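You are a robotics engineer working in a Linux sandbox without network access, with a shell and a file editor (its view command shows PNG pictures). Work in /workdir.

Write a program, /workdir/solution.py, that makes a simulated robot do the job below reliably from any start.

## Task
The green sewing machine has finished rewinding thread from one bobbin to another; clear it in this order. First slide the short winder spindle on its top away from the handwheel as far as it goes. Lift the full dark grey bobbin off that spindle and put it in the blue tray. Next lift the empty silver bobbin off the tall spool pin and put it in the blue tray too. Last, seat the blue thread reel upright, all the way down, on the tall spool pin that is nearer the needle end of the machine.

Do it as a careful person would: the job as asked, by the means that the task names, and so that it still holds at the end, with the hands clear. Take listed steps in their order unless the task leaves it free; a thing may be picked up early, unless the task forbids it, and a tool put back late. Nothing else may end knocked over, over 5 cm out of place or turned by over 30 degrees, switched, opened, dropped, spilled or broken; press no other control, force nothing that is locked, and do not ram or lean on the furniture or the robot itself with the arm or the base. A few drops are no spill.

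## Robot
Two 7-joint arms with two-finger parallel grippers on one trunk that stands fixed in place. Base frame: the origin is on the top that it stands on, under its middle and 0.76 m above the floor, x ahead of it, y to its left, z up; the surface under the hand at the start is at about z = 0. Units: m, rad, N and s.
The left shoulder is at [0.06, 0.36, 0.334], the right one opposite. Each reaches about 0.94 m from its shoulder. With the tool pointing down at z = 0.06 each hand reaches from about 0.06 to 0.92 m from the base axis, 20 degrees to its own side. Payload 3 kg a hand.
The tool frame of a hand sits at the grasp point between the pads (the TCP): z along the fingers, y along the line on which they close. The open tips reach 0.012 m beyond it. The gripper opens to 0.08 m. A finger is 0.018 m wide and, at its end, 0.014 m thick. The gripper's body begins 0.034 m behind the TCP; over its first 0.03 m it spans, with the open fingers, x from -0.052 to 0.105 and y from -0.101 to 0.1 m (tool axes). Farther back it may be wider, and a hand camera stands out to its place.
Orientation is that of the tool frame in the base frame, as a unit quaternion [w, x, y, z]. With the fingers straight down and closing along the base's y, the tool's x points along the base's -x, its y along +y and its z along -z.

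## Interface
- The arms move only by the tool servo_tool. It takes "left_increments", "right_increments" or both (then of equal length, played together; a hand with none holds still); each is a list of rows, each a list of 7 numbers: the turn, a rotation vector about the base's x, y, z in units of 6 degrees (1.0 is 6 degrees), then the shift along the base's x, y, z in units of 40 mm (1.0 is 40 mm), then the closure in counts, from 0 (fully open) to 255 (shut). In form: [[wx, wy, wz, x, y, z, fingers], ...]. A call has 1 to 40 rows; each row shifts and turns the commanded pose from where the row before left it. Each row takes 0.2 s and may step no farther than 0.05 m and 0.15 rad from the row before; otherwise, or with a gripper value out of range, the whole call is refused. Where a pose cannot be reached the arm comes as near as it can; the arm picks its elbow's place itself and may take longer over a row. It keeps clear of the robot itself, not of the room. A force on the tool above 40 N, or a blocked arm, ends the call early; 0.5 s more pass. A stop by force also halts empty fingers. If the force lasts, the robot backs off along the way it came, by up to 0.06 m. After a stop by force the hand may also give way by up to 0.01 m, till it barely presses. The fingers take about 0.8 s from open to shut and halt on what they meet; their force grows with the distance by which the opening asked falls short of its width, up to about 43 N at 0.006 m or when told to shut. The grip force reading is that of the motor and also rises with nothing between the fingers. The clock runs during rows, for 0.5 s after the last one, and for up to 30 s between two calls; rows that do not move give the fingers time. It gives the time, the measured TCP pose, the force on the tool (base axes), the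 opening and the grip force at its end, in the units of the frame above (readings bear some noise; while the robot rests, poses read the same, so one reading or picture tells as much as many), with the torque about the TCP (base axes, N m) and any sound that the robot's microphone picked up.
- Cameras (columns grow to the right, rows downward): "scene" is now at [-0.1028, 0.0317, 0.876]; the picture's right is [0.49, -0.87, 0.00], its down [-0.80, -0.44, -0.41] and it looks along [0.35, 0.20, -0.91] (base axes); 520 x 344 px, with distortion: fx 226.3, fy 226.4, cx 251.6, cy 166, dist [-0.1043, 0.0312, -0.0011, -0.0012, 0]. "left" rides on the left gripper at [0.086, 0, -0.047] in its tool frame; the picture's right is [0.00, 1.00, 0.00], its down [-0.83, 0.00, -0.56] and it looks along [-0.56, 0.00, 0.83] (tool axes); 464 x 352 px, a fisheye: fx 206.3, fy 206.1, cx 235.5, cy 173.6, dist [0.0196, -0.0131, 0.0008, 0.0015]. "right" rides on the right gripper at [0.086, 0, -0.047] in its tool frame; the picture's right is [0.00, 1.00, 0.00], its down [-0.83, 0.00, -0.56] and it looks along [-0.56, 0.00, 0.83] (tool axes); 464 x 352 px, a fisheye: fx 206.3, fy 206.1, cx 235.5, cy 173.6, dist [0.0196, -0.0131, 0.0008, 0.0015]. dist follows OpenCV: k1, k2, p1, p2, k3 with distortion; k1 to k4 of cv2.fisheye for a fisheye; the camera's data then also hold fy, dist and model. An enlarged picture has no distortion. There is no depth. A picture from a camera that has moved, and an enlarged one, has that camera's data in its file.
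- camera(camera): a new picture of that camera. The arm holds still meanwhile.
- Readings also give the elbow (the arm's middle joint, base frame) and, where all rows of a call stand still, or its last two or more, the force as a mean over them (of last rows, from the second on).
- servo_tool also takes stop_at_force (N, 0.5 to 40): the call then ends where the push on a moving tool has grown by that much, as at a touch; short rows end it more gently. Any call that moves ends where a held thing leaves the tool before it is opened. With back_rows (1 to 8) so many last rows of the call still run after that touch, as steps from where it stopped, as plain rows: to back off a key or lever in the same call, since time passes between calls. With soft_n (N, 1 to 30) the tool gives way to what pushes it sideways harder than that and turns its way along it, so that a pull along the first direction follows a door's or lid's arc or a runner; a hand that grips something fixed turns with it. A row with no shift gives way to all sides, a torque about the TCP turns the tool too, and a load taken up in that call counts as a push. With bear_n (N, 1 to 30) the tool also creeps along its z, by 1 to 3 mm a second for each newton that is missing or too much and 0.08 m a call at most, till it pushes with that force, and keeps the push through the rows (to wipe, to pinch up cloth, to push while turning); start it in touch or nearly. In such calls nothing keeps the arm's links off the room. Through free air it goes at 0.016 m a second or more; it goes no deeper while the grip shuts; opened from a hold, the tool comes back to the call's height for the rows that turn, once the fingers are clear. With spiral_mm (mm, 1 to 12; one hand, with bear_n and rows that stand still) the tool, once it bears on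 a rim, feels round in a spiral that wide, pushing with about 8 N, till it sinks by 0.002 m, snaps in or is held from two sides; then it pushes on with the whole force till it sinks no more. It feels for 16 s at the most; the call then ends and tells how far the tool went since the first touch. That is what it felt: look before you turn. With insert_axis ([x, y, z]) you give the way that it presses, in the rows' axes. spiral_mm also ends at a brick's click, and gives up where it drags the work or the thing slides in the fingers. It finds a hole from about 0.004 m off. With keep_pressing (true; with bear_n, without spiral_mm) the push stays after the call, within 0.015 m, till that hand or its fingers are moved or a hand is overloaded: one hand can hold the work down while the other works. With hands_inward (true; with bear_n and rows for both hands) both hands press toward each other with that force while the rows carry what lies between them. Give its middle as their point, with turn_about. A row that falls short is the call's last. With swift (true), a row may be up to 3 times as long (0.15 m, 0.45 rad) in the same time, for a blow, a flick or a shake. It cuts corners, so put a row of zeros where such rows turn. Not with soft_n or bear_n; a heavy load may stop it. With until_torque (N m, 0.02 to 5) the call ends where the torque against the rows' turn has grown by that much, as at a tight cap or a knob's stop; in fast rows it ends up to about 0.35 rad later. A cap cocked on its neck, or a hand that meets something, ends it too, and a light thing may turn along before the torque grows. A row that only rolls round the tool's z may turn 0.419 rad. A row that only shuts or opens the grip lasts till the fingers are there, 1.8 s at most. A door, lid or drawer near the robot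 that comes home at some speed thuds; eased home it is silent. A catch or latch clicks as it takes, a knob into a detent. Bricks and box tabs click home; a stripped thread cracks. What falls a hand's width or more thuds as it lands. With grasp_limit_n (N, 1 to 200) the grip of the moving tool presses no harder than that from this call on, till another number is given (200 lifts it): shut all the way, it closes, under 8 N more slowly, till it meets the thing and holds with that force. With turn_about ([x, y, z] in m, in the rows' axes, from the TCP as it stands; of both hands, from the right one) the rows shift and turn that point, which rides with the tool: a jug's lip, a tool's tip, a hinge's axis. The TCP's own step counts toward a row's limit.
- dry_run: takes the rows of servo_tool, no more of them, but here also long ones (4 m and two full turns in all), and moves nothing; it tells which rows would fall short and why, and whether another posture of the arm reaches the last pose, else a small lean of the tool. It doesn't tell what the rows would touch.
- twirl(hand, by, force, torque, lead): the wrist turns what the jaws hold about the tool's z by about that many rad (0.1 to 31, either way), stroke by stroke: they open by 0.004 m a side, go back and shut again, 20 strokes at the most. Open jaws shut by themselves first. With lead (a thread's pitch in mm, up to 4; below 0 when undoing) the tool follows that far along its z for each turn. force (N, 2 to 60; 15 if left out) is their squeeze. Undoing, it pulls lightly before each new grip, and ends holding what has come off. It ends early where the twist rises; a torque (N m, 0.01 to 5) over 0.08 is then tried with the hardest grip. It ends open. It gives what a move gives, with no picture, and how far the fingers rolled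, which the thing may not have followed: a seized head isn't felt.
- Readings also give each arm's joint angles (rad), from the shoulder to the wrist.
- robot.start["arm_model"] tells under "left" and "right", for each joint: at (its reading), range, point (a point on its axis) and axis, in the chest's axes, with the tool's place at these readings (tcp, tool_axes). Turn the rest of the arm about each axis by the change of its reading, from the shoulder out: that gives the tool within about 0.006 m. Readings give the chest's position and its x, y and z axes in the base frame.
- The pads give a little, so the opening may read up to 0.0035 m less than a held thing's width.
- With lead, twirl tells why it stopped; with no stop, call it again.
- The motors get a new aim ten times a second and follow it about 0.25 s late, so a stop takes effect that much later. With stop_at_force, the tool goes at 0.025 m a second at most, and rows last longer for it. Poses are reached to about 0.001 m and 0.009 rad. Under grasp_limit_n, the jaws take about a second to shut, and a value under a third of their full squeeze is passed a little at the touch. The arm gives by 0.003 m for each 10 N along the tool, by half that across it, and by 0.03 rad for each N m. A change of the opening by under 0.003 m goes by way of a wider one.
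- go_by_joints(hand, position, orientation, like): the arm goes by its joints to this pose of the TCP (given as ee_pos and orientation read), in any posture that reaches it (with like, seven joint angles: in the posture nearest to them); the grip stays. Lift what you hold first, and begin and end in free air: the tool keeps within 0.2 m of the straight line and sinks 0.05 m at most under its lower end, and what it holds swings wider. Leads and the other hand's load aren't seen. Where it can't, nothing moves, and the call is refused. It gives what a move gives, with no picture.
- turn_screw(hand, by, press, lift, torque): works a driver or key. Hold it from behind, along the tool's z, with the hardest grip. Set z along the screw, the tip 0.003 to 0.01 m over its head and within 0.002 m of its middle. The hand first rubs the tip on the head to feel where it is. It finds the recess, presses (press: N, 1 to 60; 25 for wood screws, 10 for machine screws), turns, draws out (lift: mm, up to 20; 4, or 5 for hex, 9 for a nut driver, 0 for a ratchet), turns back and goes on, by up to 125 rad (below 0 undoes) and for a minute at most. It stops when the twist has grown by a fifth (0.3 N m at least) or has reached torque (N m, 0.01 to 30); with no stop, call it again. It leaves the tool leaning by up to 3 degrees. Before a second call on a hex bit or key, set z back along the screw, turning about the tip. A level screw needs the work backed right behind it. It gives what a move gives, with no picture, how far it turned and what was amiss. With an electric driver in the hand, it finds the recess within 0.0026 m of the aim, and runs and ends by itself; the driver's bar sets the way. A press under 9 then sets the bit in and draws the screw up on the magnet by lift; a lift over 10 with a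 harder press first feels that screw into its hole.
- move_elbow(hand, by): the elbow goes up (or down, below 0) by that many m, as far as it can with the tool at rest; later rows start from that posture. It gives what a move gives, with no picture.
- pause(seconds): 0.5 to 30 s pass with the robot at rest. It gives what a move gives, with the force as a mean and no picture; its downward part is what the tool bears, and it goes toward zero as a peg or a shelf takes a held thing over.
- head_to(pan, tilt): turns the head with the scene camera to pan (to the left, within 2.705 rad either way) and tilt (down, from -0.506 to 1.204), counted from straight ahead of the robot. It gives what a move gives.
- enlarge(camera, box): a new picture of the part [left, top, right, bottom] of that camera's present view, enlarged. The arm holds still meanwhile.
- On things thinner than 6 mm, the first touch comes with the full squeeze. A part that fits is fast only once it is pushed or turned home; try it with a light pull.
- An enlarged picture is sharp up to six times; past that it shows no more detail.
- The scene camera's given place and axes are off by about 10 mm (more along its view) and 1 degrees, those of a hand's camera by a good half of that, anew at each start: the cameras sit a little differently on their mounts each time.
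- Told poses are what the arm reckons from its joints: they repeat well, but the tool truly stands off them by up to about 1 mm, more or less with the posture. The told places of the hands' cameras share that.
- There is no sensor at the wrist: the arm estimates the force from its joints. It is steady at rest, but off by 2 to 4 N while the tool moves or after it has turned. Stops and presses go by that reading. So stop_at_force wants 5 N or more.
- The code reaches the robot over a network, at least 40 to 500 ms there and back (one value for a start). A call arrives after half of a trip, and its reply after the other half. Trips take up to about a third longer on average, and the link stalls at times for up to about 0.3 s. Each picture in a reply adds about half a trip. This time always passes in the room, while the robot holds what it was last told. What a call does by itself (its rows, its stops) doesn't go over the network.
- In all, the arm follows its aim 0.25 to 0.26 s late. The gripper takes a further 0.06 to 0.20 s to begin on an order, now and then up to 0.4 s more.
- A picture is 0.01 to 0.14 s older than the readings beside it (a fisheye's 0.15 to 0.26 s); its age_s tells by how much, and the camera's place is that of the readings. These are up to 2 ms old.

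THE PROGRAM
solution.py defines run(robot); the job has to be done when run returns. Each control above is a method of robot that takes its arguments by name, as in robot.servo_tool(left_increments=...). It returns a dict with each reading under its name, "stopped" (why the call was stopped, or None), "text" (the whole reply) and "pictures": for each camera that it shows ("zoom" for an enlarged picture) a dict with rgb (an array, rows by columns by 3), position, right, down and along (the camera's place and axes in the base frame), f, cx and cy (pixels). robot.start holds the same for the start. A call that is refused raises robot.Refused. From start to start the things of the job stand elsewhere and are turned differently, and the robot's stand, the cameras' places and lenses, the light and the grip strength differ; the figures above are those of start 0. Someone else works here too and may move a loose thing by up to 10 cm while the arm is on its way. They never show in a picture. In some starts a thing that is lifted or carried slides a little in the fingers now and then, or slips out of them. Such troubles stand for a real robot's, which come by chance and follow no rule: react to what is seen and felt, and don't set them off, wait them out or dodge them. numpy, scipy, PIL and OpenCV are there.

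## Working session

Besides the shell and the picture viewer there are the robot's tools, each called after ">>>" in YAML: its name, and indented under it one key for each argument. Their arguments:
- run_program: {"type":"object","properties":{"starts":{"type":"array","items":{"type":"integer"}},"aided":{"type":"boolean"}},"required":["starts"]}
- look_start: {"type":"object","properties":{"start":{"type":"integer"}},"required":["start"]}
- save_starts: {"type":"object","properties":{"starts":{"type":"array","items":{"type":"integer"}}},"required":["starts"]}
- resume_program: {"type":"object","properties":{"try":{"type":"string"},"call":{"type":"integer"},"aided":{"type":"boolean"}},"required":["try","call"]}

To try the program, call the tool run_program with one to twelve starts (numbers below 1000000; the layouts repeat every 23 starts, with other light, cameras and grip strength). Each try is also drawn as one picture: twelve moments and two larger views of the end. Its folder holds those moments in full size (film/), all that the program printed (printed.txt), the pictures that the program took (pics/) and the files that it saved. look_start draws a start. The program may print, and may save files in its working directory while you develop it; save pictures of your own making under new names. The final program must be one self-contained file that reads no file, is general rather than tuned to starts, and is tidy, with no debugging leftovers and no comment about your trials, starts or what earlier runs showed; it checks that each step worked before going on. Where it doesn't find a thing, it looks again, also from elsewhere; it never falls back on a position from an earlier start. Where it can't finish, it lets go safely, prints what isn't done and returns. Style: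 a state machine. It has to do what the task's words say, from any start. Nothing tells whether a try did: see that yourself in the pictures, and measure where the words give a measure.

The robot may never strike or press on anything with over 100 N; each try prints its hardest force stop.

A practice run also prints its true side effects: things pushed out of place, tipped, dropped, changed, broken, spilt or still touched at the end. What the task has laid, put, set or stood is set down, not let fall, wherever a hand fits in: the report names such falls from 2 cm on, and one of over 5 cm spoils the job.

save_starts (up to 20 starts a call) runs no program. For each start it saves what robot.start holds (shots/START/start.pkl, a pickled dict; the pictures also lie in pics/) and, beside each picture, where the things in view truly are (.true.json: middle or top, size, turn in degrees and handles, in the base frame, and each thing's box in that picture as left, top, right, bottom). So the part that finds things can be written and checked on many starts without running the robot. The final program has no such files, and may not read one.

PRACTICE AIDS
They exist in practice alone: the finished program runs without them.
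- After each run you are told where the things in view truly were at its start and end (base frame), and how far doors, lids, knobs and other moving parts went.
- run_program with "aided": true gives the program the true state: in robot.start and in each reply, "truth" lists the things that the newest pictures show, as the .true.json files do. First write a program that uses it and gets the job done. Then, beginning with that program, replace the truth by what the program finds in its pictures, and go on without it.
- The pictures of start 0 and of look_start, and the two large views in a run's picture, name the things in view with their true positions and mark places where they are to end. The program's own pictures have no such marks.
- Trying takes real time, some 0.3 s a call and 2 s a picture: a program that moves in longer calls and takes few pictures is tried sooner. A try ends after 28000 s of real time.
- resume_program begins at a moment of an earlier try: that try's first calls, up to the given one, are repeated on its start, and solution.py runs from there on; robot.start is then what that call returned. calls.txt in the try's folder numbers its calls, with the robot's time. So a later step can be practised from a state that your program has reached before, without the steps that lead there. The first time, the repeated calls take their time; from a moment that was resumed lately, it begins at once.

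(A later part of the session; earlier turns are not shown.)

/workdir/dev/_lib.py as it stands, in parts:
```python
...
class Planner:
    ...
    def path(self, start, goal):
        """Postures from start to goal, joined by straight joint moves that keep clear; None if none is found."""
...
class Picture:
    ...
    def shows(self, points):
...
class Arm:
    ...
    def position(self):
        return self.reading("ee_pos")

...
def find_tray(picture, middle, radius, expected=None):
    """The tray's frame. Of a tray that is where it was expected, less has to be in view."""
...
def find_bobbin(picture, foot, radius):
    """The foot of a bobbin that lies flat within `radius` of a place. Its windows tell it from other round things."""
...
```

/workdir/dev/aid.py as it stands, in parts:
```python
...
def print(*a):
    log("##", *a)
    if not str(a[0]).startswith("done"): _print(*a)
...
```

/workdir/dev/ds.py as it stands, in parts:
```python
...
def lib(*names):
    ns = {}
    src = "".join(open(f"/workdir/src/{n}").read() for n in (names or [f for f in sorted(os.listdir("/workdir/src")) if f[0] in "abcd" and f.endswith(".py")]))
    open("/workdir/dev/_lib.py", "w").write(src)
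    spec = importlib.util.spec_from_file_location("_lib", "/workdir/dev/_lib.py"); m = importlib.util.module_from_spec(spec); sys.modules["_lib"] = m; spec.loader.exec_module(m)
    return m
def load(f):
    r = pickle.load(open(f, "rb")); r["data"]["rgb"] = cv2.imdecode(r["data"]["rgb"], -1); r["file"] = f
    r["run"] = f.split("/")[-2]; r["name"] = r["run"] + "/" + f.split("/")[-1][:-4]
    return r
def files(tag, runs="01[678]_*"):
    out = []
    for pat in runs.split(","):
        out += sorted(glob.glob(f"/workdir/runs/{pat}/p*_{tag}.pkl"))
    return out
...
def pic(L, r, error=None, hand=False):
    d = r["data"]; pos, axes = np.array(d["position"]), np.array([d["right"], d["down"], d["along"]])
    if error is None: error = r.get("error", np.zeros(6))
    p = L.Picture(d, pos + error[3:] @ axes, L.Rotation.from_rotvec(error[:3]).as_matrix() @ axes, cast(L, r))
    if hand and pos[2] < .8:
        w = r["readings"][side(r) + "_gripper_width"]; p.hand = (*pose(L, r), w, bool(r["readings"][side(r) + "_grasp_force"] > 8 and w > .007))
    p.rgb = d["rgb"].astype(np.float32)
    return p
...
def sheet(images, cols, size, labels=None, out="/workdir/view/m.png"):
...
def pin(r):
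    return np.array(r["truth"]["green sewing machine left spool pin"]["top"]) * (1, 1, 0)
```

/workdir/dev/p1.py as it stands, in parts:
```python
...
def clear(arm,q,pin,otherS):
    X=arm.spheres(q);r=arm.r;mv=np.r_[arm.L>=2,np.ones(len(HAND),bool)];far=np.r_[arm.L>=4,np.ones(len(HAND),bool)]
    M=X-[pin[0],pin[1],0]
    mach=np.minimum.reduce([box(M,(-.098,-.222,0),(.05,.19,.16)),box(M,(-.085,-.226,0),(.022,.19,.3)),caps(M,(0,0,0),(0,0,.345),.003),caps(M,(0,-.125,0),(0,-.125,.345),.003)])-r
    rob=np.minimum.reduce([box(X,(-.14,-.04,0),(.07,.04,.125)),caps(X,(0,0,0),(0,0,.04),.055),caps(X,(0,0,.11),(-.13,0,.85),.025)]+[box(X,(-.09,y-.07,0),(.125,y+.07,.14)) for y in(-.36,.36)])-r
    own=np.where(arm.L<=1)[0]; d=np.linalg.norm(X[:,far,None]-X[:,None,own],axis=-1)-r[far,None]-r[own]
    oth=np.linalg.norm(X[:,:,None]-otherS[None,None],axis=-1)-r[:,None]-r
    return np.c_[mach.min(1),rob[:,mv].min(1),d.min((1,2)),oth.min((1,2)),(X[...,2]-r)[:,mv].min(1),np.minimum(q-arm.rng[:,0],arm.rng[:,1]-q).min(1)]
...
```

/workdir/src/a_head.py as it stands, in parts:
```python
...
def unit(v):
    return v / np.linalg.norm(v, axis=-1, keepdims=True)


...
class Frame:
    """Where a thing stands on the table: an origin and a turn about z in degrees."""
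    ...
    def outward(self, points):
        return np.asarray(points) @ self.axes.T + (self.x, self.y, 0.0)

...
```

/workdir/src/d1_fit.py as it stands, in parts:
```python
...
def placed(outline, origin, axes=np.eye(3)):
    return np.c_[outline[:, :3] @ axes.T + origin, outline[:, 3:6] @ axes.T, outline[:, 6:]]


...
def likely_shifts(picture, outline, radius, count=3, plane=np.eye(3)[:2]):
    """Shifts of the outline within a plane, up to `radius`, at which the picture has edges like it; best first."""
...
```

>>> run_program:
  starts: [0,1,2,3,4,5]
  aided: true

```text
start 0: the program ran to its end; ended at 95 s after 67 calls; force stops 0; side effects: bobbin bare tipped; bobbin grey was dropped, not set down; bobbin bare was dropped, not set down; picture: runs/022_start0/film.png
truly, at the start (base frame, m): bobbin middle [0.362, 0.179, 0.287], turned 0.0 degrees; blue bobbin tray top [0.23, 0.02, 0.003], turned 85.0 degrees; empty bobbin middle [0.39, 0.352, 0.285], turned 0.0 degrees; thread reel middle [-0.037, 0.205, 0.028], turned 20.0 degrees; green sewing machine left spool pin top [0.39, 0.352, 0.279], turned -90.0 degrees; green sewing machine carry grip middle [0.368, 0.288, 0.28], turned to -0.0 degrees (shut 0.0, open 90.0); green sewing machine handwheel middle [0.37, 0.137, 0.218], turned to -0.0 degrees (shut 0.0, open 360.0); green sewing machine tension dial middle [0.315, 0.383, 0.228], turned to 60.0 degrees (shut 0.0, open 180.0); green sewing machine stitch length slider middle [0.314, 0.229, 0.223], slid to 0.022 (shut 0.0, open 0.033)
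truly, at the end (base frame, m): green sewing machine bobbin winder middle [0.362, 0.19, 0.278], slid to 0.0 (shut 0.0, open 0.011); bobbin middle [0.253, 0.159, 0.006], turned 0.0 degrees; blue bobbin tray top [0.23, 0.02, 0.003], turned 85.0 degrees; empty bobbin middle [0.353, 0.39, 0.286], turned 52.0 degrees; thread reel middle [-0.037, 0.205, 0.028], turned 20.0 degrees; green sewing machine left spool pin top [0.39, 0.352, 0.279], turned -90.0 degrees; green sewing machine presser foot lever middle [0.433, 0.442, 0.151], turned to 69.9 degrees (shut 0.0, open 70.0); lid middle [0.565, 0.64, 0.069], turned -90.0 degrees; green sewing machine tension dial middle [0.315, 0.383, 0.228], turned to 60.0 degrees (shut 0.0, open 180.0); green sewing machine carry grip middle [0.368, 0.288, 0.28], turned to -0.0 degrees (shut 0.0, open 90.0); green sewing machine run button middle [0.318, 0.383, 0.203], slid to -0.0 (shut 0.0, open 0.003); thread cone middle [0.485, 0.67, 0.048], turned 0.0 degrees; button jar middle [0.565, 0.64, 0.037], turned -90.0 degrees; green sewing machine presser foot middle [0.36, 0.444, 0.111], slid to 0.007 (shut 0.0, open 0.007)
truly, parts that move: green sewing machine carry grip turns from 0 (shut) to 90 (open) degrees: -0 at the start, -0 to -0 on the way, -0 at the end; green sewing machine handwheel turns from 0 (shut) to 360 (open) degrees: -0 at the start, -0 to -0 on the way, 0 at the end; green sewing machine tension dial turns from 0 (shut) to 180 (open) degrees: 60 at the start, 60 to 60 on the way, 60 at the end; green sewing machine stitch length slider slides from 0 (shut) to 33 (open) mm: 22 at the start, 22 to 22 on the way, 22 at the end; green sewing machine presser foot lever turns from 0 (shut) to 70 (open) degrees: 70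 at the start, 69.9 to 70 on the way, 69.9 at the end; green sewing machine stitch dial turns from 0 (shut) to 250 (open) degrees: 0 at the start, 0 to 0 on the way, 0 at the end; green sewing machine reverse lever slides from 0 (shut) to 12 (open) mm: -0 at the start, -0 to -0 on the way, -0 at the end; green sewing machine bobbin cover slides from 0 (shut) to 27 (open) mm: 0 at the start, 0 to 0 on the way, 0 at the end
dropped aside
dropped over pin
TRUE bobbin [0.253, 0.159, 0.006] 0
TRUE empty bobbin [0.353, 0.39, 0.286] 90

start 1: the program ran to its end; ended at 101 s after 65 calls; force stops 0; side effects: bobbin grey tipped; bobbin grey was dropped, not set down; picture: runs/022_start1/film.png
truly, at the start (base frame, m): bobbin middle [0.362, 0.179, 0.287], turned 0.0 degrees; blue bobbin tray top [0.23, 0.02, 0.003], turned 85.0 degrees; empty bobbin middle [0.39, 0.352, 0.285], turned 0.0 degrees; thread reel middle [0.312, 0.087, 0.028], turned 102.0 degrees; green sewing machine left spool pin top [0.39, 0.352, 0.279], turned -90.0 degrees; green sewing machine carry grip middle [0.368, 0.288, 0.28], turned to -0.0 degrees (shut 0.0, open 90.0); green sewing machine tension dial middle [0.315, 0.383, 0.228], turned to 60.0 degrees (shut 0.0, open 180.0); green sewing machine stitch length slider middle [0.314, 0.229, 0.223], slid to 0.022 (shut 0.0, open 0.033); green sewing machine handwheel middle [0.37, 0.137, 0.218], turned to -0.0 degrees (shut 0.0, open 360.0); green sewing machine middle [0.367, 0.336, 0.172], turned -90.0 degrees
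truly, at the end (base frame, m): green sewing machine bobbin winder middle [0.362, 0.19, 0.278], slid to 0.0 (shut 0.0, open 0.011); bobbin middle [0.337, 0.238, 0.285], turned 42.0 degrees; blue bobbin tray top [0.23, 0.02, 0.003], turned 85.0 degrees; empty bobbin middle [0.389, 0.351, 0.346], turned 1.0 degrees; thread reel middle [0.312, 0.087, 0.028], turned 102.0 degrees; green sewing machine left spool pin top [0.39, 0.352, 0.279], turned -90.0 degrees; green sewing machine presser foot lever middle [0.433, 0.442, 0.151], turned to 69.9 degrees (shut 0.0, open 70.0); lid middle [0.565, 0.64, 0.069], turned -90.0 degrees; green sewing machine tension dial middle [0.315, 0.383, 0.228], turned to 60.0 degrees (shut 0.0, open 180.0); green sewing machine carry grip middle [0.368, 0.288, 0.28], turned to -0.0 degrees (shut 0.0, open 90.0); green sewing machine run button middle [0.318, 0.383, 0.203], slid to -0.0 (shut 0.0, open 0.003); thread cone middle [0.485, 0.67, 0.048], turned 0.0 degrees; button jar middle [0.565, 0.64, 0.037], turned -90.0 degrees; green sewing machine presser foot middle [0.36, 0.444, 0.111], slid to 0.007 (shut 0.0, open 0.007)
truly, parts that move: green sewing machine carry grip turns from 0 (shut) to 90 (open) degrees: -0 at the start, -0 to -0 on the way, -0 at the end; green sewing machine tension dial turns from 0 (shut) to 180 (open) degrees: 60 at the start, 60 to 60 on the way, 60 at the end; green sewing machine stitch length slider slides from 0 (shut) to 33 (open) mm: 22 at the start, 22 to 22 on the way, 22 at the end; green sewing machine handwheel turns from 0 (shut) to 360 (open) degrees: -0 at the start, -0 to -0 on the way, -0 at the end; green sewing machine stitch dial turns from 0 (shut) to 250 (open) degrees: 0 at the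 start, 0 to 0 on the way, 0 at the end; green sewing machine reverse lever slides from 0 (shut) to 12 (open) mm: -0 at the start, -0 to -0 on the way, -0 at the end; green sewing machine bobbin cover slides from 0 (shut) to 27 (open) mm: 0 at the start, 0 to 0 on the way, 0 at the end; green sewing machine bobbin winder slides from 0 (shut) to 11 (open) mm: 11 at the start, -0 to 11 on the way, 0 at the end
dropped over winder
dropped over pin
TRUE bobbin [0.337, 0.238, 0.285] 163
TRUE empty bobbin [0.389, 0.351, 0.346] 14

start 2: the program ran to its end; ended at 92 s after 65 calls; force stops 0; side effects: bobbin grey tipped; bobbin bare tipped; bobbin grey on the floor; bobbin bare on the floor; bobbin bare was dropped, not set down; bobbin grey was dropped, not set down; picture: runs/022_start2/film.png
truly, at the start (base frame, m): bobbin middle [0.362, 0.129, 0.287], turned 0.0 degrees; blue bobbin tray top [0.23, -0.03, 0.003], turned 85.0 degrees; empty bobbin middle [0.39, 0.302, 0.285], turned 0.0 degrees; thread reel middle [0.243, 0.238, 0.028], turned -73.0 degrees; green sewing machine left spool pin top [0.39, 0.302, 0.279], turned -90.0 degrees; green sewing machine carry grip middle [0.368, 0.238, 0.28], turned to -0.0 degrees (shut 0.0, open 90.0); green sewing machine tension dial middle [0.315, 0.333, 0.228], turned to 60.0 degrees (shut 0.0, open 180.0); green sewing machine handwheel middle [0.37, 0.087, 0.218], turned to -0.0 degrees (shut 0.0, open 360.0); green sewing machine stitch length slider middle [0.314, 0.179, 0.223], slid to 0.022 (shut 0.0, open 0.033); green sewing machine presser foot lever middle [0.433, 0.392, 0.151], turned to 70.0 degrees (shut 0.0, open 70.0); green sewing machine middle [0.367, 0.286, 0.172],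 turned -90.0 degrees; green sewing machine presser foot middle [0.36, 0.394, 0.111], slid to 0.007 (shut 0.0, open 0.007)
truly, at the end (base frame, m): green sewing machine bobbin winder middle [0.362, 0.14, 0.278], slid to 0.0 (shut 0.0, open 0.011); blue bobbin tray top [0.23, -0.03, 0.003], turned 85.0 degrees; thread reel middle [0.243, 0.238, 0.028], turned -73.0 degrees; green sewing machine left spool pin top [0.39, 0.302, 0.279], turned -90.0 degrees; lid middle [0.565, 0.59, 0.069], turned -90.0 degrees; green sewing machine presser foot lever middle [0.433, 0.392, 0.151], turned to 69.9 degrees (shut 0.0, open 70.0); thread cone middle [0.485, 0.62, 0.048], turned 0.0 degrees; button jar middle [0.565, 0.59, 0.037], turned -90.0 degrees; green sewing machine tension dial middle [0.316, 0.333, 0.228], turned to 60.0 degrees (shut 0.0, open 180.0); green sewing machine run button middle [0.318, 0.333, 0.203], slid to -0.0 (shut 0.0, open 0.003); green sewing machine carry grip middle [0.368, 0.238, 0.28], turned to -0.0 degrees (shut 0.0, open 90.0); thread reel middle [0.545, 0.71, 0.028], turned 0.0 degrees
truly, parts that move: green sewing machine carry grip turns from 0 (shut) to 90 (open) degrees: -0 at the start, -0 to -0 on the way, -0 at the end; green sewing machine tension dial turns from 0 (shut) to 180 (open) degrees: 60 at the start, 60 to 60 on the way, 60 at the end; green sewing machine handwheel turns from 0 (shut) to 360 (open) degrees: -0 at the start, -0 to -0 on the way, 0 at the end; green sewing machine stitch length slider slides from 0 (shut) to 33 (open) mm: 22 at the start, 22 to 22 on the way, 22 at the end; green sewing machine presser foot lever turns from 0 (shut) to 70 (open) degrees: 70 at the start, 69.9 to 70 on the way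, 69.9 at the end; green sewing machine presser foot slides from 0 (shut) to 7 (open) mm: 7 at the start, 7 to 7 on the way, 7 at the end; green sewing machine stitch dial turns from 0 (shut) to 250 (open) degrees: 0 at the start, 0 to 0 on the way, 0 at the end; green sewing machine reverse lever slides from 0 (shut) to 12 (open) mm: -0 at the start, -0 to -0 on the way, -0 at the end
dropped over winder
dropped over pin
TRUE bobbin [0.724, 0.532, -0.754] 180
TRUE empty bobbin [2.093, 0.211, -0.754] 180

start 3: the program ran to its end; ended at 98 s after 63 calls; force stops 0; side effects: bobbin bare tipped; bobbin bare on the floor; bobbin bare was dropped, not set down; bobbin grey was dropped, not set down; picture: runs/022_start3/film.png
truly, at the start (base frame, m): bobbin middle [0.312, 0.229, 0.287], turned 0.0 degrees; blue bobbin tray top [0.18, 0.07, 0.003], turned 85.0 degrees; empty bobbin middle [0.34, 0.402, 0.285], turned 0.0 degrees; thread reel middle [0.017, 0.162, 0.028], turned -81.0 degrees; green sewing machine left spool pin top [0.34, 0.402, 0.279], turned -90.0 degrees; green sewing machine carry grip middle [0.318, 0.338, 0.28], turned to -0.0 degrees (shut 0.0, open 90.0); green sewing machine handwheel middle [0.32, 0.187, 0.218], turned to -0.0 degrees (shut 0.0, open 360.0); green sewing machine tension dial middle [0.265, 0.433, 0.228], turned to 60.0 degrees (shut 0.0, open 180.0); green sewing machine stitch length slider middle [0.264, 0.279, 0.223], slid to 0.022 (shut 0.0, open 0.033); green sewing machine run button middle [0.268, 0.433, 0.203], slid to -0.0 (shut 0.0, open 0.003)
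truly, at the end (base frame, m): green sewing machine bobbin winder middle [0.312, 0.24, 0.278], slid to 0.0 (shut 0.0, open 0.011); bobbin middle [0.033, 0.127, 0.006], turned -10.0 degrees; blue bobbin tray top [0.18, 0.069, 0.003], turned 85.0 degrees; thread reel middle [0.017, 0.162, 0.028], turned -78.0 degrees; green sewing machine left spool pin top [0.34, 0.402, 0.279], turned -90.0 degrees; green sewing machine presser foot lever middle [0.383, 0.492, 0.151], turned to 69.9 degrees (shut 0.0, open 70.0); green sewing machine take-up lever middle [0.265, 0.508, 0.245], slid to 0.0004 (shut 0.0, open 0.04); green sewing machine carry grip middle [0.318, 0.338, 0.28], turned to -0.0 degrees (shut 0.0, open 90.0); lid middle [0.515, 0.69, 0.069], turned -90.0 degrees; green sewing machine tension dial middle [0.265, 0.433, 0.228], turned to 60.0 degrees (shut 0.0, open 180.0); button jar middle [0.515, 0.69, 0.037], turned -90.0 degrees
truly, parts that move: green sewing machine carry grip turns from 0 (shut) to 90 (open) degrees: -0 at the start, -0 to -0 on the way, -0 at the end; green sewing machine handwheel turns from 0 (shut) to 360 (open) degrees: -0 at the start, -0 to -0 on the way, -0 at the end; green sewing machine tension dial turns from 0 (shut) to 180 (open) degrees: 60 at the start, 60 to 60 on the way, 60 at the end; green sewing machine stitch length slider slides from 0 (shut) to 33 (open) mm: 22 at the start, 22 to 22 on the way, 22 at the end; green sewing machine run button slides from 0 (shut) to 3 (open) mm: -0 at the start, -0 to -0 on the way, -0 at the end; green sewing machine presser foot slides from 0 (shut) to 7 (open) mm: 7 at the start, 7 to 7 on the way, 7 at the end; green sewing machine stitch dial turns from 0 (shut) to 250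 (open) degrees: 0 at the start, 0 to 0 on the way, 0 at the end; green sewing machine reverse lever slides from 0 (shut) to 12 (open) mm: -0 at the start, -0 to -0 on the way, -0 at the end
dropped aside
dropped over pin
TRUE bobbin [0.033, 0.127, 0.006] 0
TRUE empty bobbin [0.344, -0.111, -0.754] 180

start 4: the program ran to its end; ended at 113 s after 63 calls; force stops 0; side effects: bobbin bare tipped; bobbin bare was dropped, not set down; picture: runs/022_start4/film.png
truly, at the start (base frame, m): bobbin middle [0.362, 0.179, 0.287], turned 0.0 degrees; blue bobbin tray top [0.23, 0.02, 0.003], turned 85.0 degrees; empty bobbin middle [0.39, 0.352, 0.285], turned 0.0 degrees; thread reel middle [0.356, 0.073, 0.028], turned -147.0 degrees; green sewing machine left spool pin top [0.39, 0.352, 0.279], turned -90.0 degrees; green sewing machine handwheel middle [0.37, 0.137, 0.218], turned to -0.0 degrees (shut 0.0, open 360.0); green sewing machine carry grip middle [0.368, 0.288, 0.28], turned to -0.0 degrees (shut 0.0, open 90.0); green sewing machine stitch length slider middle [0.314, 0.229, 0.223], slid to 0.022 (shut 0.0, open 0.033); green sewing machine tension dial middle [0.315, 0.383, 0.228], turned to 60.0 degrees (shut 0.0, open 180.0); green sewing machine run button middle [0.318, 0.383, 0.203], slid to -0.0 (shut 0.0, open 0.003); green sewing machine stitch dial middle [0.31, 0.224, 0.135], turned to 0.0 degrees (shut 0.0, open 250.0); green sewing machine reverse lever middle [0.309, 0.168, 0.102], slid to -0.0 (shut 0.0, open 0.012)
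truly, at the end (base frame, m): bobbin middle [0.342, 0.186, 0.283], turned 0.0 degrees; blue bobbin tray top [0.23, 0.02, 0.003], turned 85.0 degrees; empty bobbin middle [0.39, 0.337, 0.284], turned -3.0 degrees; thread reel middle [0.356, 0.073, 0.028], turned -147.0 degrees; green sewing machine left spool pin top [0.39, 0.352, 0.279], turned -90.0 degrees; green sewing machine presser foot lever middle [0.433, 0.442, 0.151], turned to 69.9 degrees (shut 0.0, open 70.0); lid middle [0.565, 0.64, 0.069], turned -90.0 degrees; green sewing machine tension dial middle [0.315, 0.383, 0.228], turned to 60.0 degrees (shut 0.0, open 180.0); green sewing machine carry grip middle [0.368, 0.287, 0.28], turned to -0.0 degrees (shut 0.0, open 90.0); green sewing machine run button middle [0.318, 0.383, 0.203], slid to -0.0 (shut 0.0, open 0.003); thread cone middle [0.485, 0.67, 0.048], turned 0.0 degrees; button jar middle [0.565, 0.64, 0.037], turned -90.0 degrees; green sewing machine presser foot middle [0.36, 0.444, 0.111], slid to 0.007 (shut 0.0, open 0.007)
truly, parts that move: green sewing machine handwheel turns from 0 (shut) to 360 (open) degrees: -0 at the start, -0 to -0 on the way, -0 at the end; green sewing machine carry grip turns from 0 (shut) to 90 (open) degrees: -0 at the start, -0 to -0 on the way, -0 at the end; green sewing machine stitch length slider slides from 0 (shut) to 33 (open) mm: 22 at the start, 22 to 22 on the way, 22 at the end; green sewing machine tension dial turns from 0 (shut) to 180 (open) degrees: 60 at the start, 60 to 60 on the way, 60 at the end; green sewing machine run button slides from 0 (shut) to 3 (open) mm: -0 at the start, -0 to -0 on the way, -0 at the end; green sewing machine stitch dial turns from 0 (shut) to 250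 (open) degrees: 0 at the start, 0 to 0 on the way, 0 at the end; green sewing machine reverse lever slides from 0 (shut) to 12 (open) mm: -0 at the start, -0 to -0 on the way, -0 at the end; green sewing machine presser foot slides from 0 (shut) to 7 (open) mm: 7 at the start, 7 to 7 on the way, 7 at the end
dropped aside
dropped over pin
TRUE bobbin [0.342, 0.186, 0.283] 0
TRUE empty bobbin [0.39, 0.337, 0.284] 171

start 5: the program ran to its end; ended at 85 s after 62 calls; force stops 0; side effects: bobbin bare tipped; bobbin grey was dropped, not set down; picture: runs/022_start5/film.png
truly, at the start (base frame, m): bobbin middle [0.362, 0.129, 0.287], turned 0.0 degrees; blue bobbin tray top [0.23, -0.03, 0.003], turned 85.0 degrees; empty bobbin middle [0.39, 0.302, 0.285], turned 0.0 degrees; thread reel middle [0.252, 0.097, 0.028], turned -129.0 degrees; green sewing machine left spool pin top [0.39, 0.302, 0.279], turned -90.0 degrees; green sewing machine handwheel middle [0.37, 0.087, 0.218], turned to -0.0 degrees (shut 0.0, open 360.0); green sewing machine carry grip middle [0.368, 0.238, 0.28], turned to -0.0 degrees (shut 0.0, open 90.0); green sewing machine stitch length slider middle [0.314, 0.179, 0.223], slid to 0.022 (shut 0.0, open 0.033); green sewing machine tension dial middle [0.315, 0.333, 0.228], turned to 60.0 degrees (shut 0.0, open 180.0); green sewing machine stitch dial middle [0.31, 0.174, 0.135], turned to 0.0 degrees (shut 0.0, open 250.0); green sewing machine reverse lever middle [0.309, 0.118, 0.102], slid to -0.0 (shut 0.0, open 0.012); green sewing machine middle [0.367, 0.286, 0.172], turned -90.0 degrees
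truly, at the end (base frame, m): green sewing machine bobbin winder middle [0.362, 0.14, 0.278], slid to 0.0 (shut 0.0, open 0.011); bobbin middle [0.27, 0.124, 0.006], turned 10.0 degrees; blue bobbin tray top [0.23, -0.03, 0.003], turned 85.0 degrees; empty bobbin middle [0.387, 0.306, 0.346], turned 11.0 degrees; thread reel middle [0.25, 0.095, 0.028], turned -129.0 degrees; green sewing machine left spool pin top [0.39, 0.302, 0.279], turned -90.0 degrees; lid middle [0.565, 0.59, 0.069], turned -90.0 degrees; green sewing machine presser foot lever middle [0.433, 0.392, 0.151], turned to 69.9 degrees (shut 0.0, open 70.0); thread cone middle [0.485, 0.62, 0.048], turned 0.0 degrees; button jar middle [0.565, 0.59, 0.037], turned -90.0 degrees; green sewing machine tension dial middle [0.315, 0.333, 0.228], turned to 60.0 degrees (shut 0.0, open 180.0); green sewing machine run button middle [0.318, 0.333, 0.203], slid to -0.0 (shut 0.0, open 0.003); green sewing machine carry grip middle [0.368, 0.238, 0.28], turned to -0.0 degrees (shut 0.0, open 90.0); thread reel middle [0.545, 0.71, 0.028], turned 0.0 degrees
truly, parts that move: green sewing machine handwheel turns from 0 (shut) to 360 (open) degrees: -0 at the start, -0 to -0 on the way, -0 at the end; green sewing machine carry grip turns from 0 (shut) to 90 (open) degrees: -0 at the start, -0 to -0 on the way, -0 at the end; green sewing machine stitch length slider slides from 0 (shut) to 33 (open) mm: 22 at the start, 22 to 22 on the way, 22 at the end; green sewing machine tension dial turns from 0 (shut) to 180 (open) degrees: 60 at the start, 60 to 60 on the way, 60 at the end; green sewing machine stitch dial turns from 0 (shut) to 250 (open) degrees: 0 at the start, 0 to 0 on the way, 0 at the end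; green sewing machine reverse lever slides from 0 (shut) to 12 (open) mm: -0 at the start, -0 to -0 on the way, -0 at the end; green sewing machine presser foot slides from 0 (shut) to 7 (open) mm: 7 at the start, 7 to 7 on the way, 7 at the end; green sewing machine bobbin cover slides from 0 (shut) to 27 (open) mm: 0 at the start, 0 to 0 on the way, 0 at the end
dropped aside
dropped over pin
TRUE bobbin [0.27, 0.124, 0.006] 0
TRUE empty bobbin [0.387, 0.306, 0.346] 48
```

```bash
cd /workdir; ls runs/022_start0/*.pkl | tail -3; python3 - <<'EOF'
import sys; sys.path.insert(0,'dev')
from ds import *
rs=[load(f) for f in files("_look","022_start[0145]")]
ims=[]
for r in rs:
    im=r['data']['rgb']
    if r['data'].get('model')=='fisheye': im=im[90:260,100:370]
    ims.append(im)
print([i.shape for i in ims])
sheet(ims[0::2]+ims[1::2][:1]+ims[1::2][3:], 3, 510)
EOF
```

```text
runs/022_start0/p011_grip_bobbin.pkl
runs/022_start0/p012__look.pkl
runs/022_start0/p013__look.pkl
[(170, 270, 3), (347, 520, 3), (170, 270, 3), (347, 520, 3), (170, 270, 3), (347, 520, 3), (170, 270, 3), (347, 520, 3)]
```

View /workdir/view/m.png

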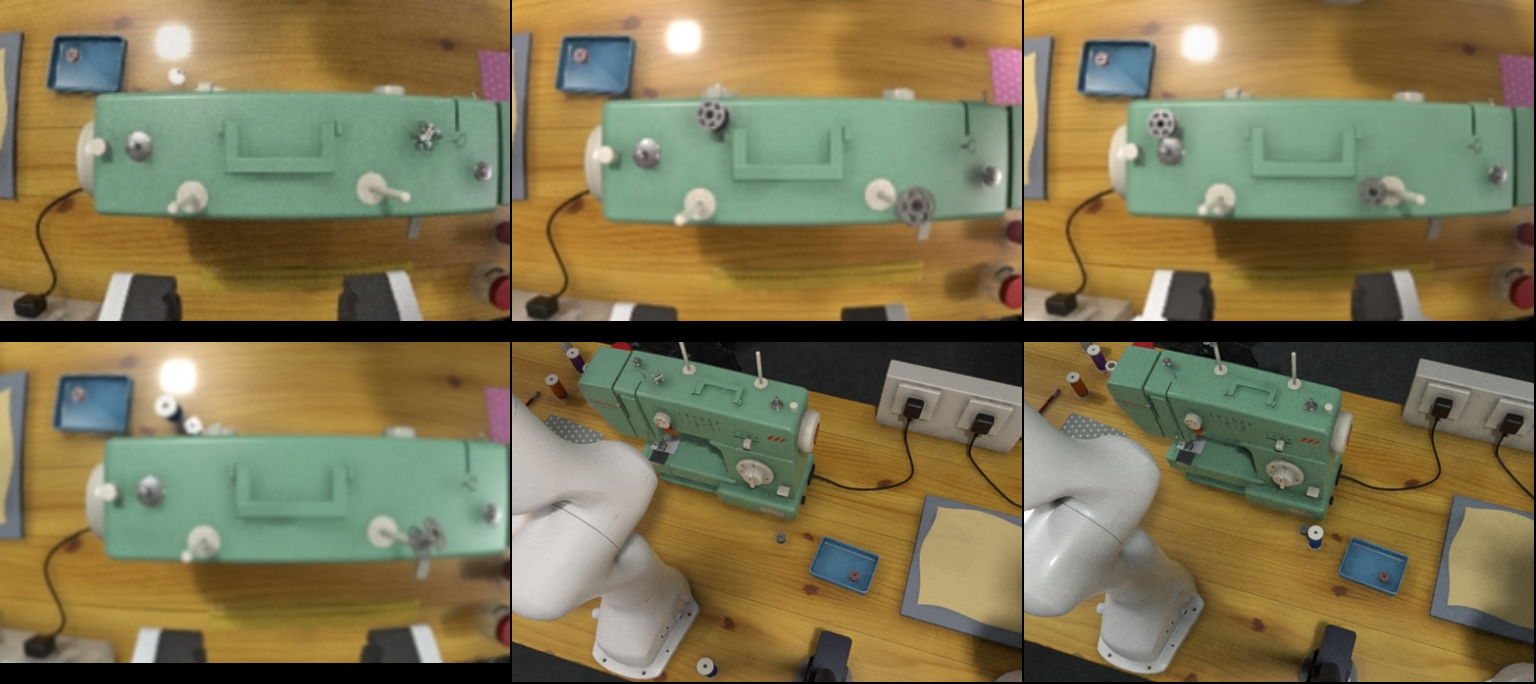

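```bash
cd /workdir; cat > dev/t_stray.py <<'EOF'
import sys, time; sys.path.insert(0,'dev')
from ds import *
L = lib()
ring = L.ring(L.BOBBIN_HEIGHT * L.UP, L.BOBBIN_RADIUS, L.unit(L.BLUER - L.GREENER), 24)
for f in files("_look", "022_*"):
    r = load(f); p = pic(L, r); p.hand = r["hand"]
    last = load(files("_look", r["run"])[-1])["truth"]
    m = L.Frame(*pin(r)[:2], 0)
    for n in ("bobbin", "empty bobbin"):
        c = np.array(last[n]["centre"])
        if c[2] < 0: continue
        if c[2] > .3: foot, rad = m.outward((0, 0, .34)), .012
        elif c[2] > .2: foot, rad = m.outward(L.DECK_MIDDLE), .2
        else: foot, rad = np.array([.17, .07, 0]), .32
        t = time.time(); sh = foot + L.likely_shifts(p, L.placed(ring, foot), rad, 30)
        d = np.linalg.norm((sh - c)[:, :2], axis=1); k = d.argmin()
        print(r["name"], "scene" if p.position[2] > .8 else "hand ", n, c, last[n].get("tilt"), "rank", k, f"off {d[k]*1000:.0f} mm {time.time()-t:.1f}s")
# the window template in the head camera's enlarged pictures
S = []; _f = L.fit
def fit(*a, **k):
    r = _f(*a, **k); S.append(round(r[1], 2)); return r
L.fit = fit
for f in files("spot_reel", "020_*,021_*"):
    r = load(f); p = pic(L, r)
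    if p.position[2] < .8: continue
    t = L.find_tray(p, (0.2, 0.02), 0.2)
    if not t: continue
    place = t.outward((-0.015, -0.025, 0.003)); S.clear()
    if p.shows(place): print(r["name"], L.find_bobbin(p, place, 0.008) is not None, S, end=" | ")
EOF
OPENBLAS_NUM_THREADS=1 python3 dev/t_stray.py
```

```text
022_start0/p012__look hand  bobbin [0.253 0.159 0.006] 0 rank 6 off 103 mm 0.5s
022_start0/p012__look hand  empty bobbin [0.353 0.39  0.286] 90 rank 13 off 2 mm 1.0s
022_start0/p013__look scene bobbin [0.253 0.159 0.006] 0 rank 3 off 21 mm 0.8s
022_start0/p013__look scene empty bobbin [0.353 0.39  0.286] 90 rank 14 off 20 mm 0.4s
022_start1/p012__look hand  bobbin [0.337 0.238 0.285] 163 rank 5 off 2 mm 1.0s
022_start1/p012__look hand  empty bobbin [0.389 0.351 0.346] 14 rank 0 off 3 mm 0.0s
022_start1/p013__look scene bobbin [0.337 0.238 0.285] 163 rank 3 off 10 mm 0.4s
022_start1/p013__look scene empty bobbin [0.389 0.351 0.346] 14 rank 20 off 9 mm 0.0s
022_start3/p011__look hand  bobbin [0.033 0.127 0.006] 0 rank 4 off 2 mm 0.5s
022_start3/p012__look scene bobbin [0.033 0.127 0.006] 0 rank 1 off 15 mm 0.8s
022_start4/p011__look hand  bobbin [0.342 0.186 0.283] 0 rank 3 off 1 mm 0.9s
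022_start4/p011__look hand  empty bobbin [0.39  0.337 0.284] 171 rank 11 off 3 mm 0.9s
022_start4/p012__look scene bobbin [0.342 0.186 0.283] 0 rank 8 off 16 mm 0.4s
022_start4/p012__look scene empty bobbin [0.39  0.337 0.284] 171 rank 7 off 4 mm 0.4s
022_start5/p011__look hand  bobbin [0.27  0.124 0.006] 0 rank 17 off 5 mm 0.5s
022_start5/p011__look hand  empty bobbin [0.387 0.306 0.346] 48 rank 0 off 3 mm 0.0s
022_start5/p012__look scene bobbin [0.27  0.124 0.006] 0 rank 7 off 4 mm 1.1s
022_start5/p012__look scene empty bobbin [0.387 0.306 0.346] 48 rank 25 off 12 mm 0.0s
020_start23/p027_spot_reel True [np.float64(0.91)] | 020_start23/p040_spot_reel True [np.float64(0.93)] | 020_start23/p042_spot_reel True [np.float64(0.9)] | 020_start25/p029_spot_reel True [np.float64(0.84)] | 020_start26/p005_spot_reel True [np.float64(0.92)] | 020_start26/p025_spot_reel True [np.float64(0.9)] | 020_start26/p030_spot_reel True [np.float64(0.9)] | 020_start27/p005_spot_reel True [np.float64(1.0)] | 020_start27/p023_spot_reel True [np.float64(0.96)] | 020_start27/p027_spot_reel True [np.float64(0.97)] | 020_start28/p006_spot_reel True [np.float64(0.91)] | 020_start28/p007_spot_reel True [np.float64(0.88)] | 020_start28/p025_spot_reel True [np.float64(0.9)] | 020_start28/p030_spot_reel True [np.float64(0.89)] | 020_start29/p006_spot_reel True [np.float64(0.89)] | 020_start29/p023_spot_reel True [np.float64(0.85)] | 020_start30/p006_spot_reel True [np.float64(0.94)] | 020_start30/p012_spot_reel True [np.float64(0.96)] | 020_start30/p026_spot_reel True [np.float64(0.95)] | 020_start31/p005_spot_reel True [np.float64(0.92)] | 020_start31/p022_spot_reel True [np.float64(0.89)] | 021_start3/p005_spot_reel True [np.float64(0.87)] | 021_start3/p023_spot_reel True [np.float64(0.88)] | 021_start3/p028_spot_reel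 True [np.float64(0.88)] | 021_start6/p005_spot_reel True [np.float64(0.94)] | 021_start6/p022_spot_reel True [np.float64(0.91)] | 
```

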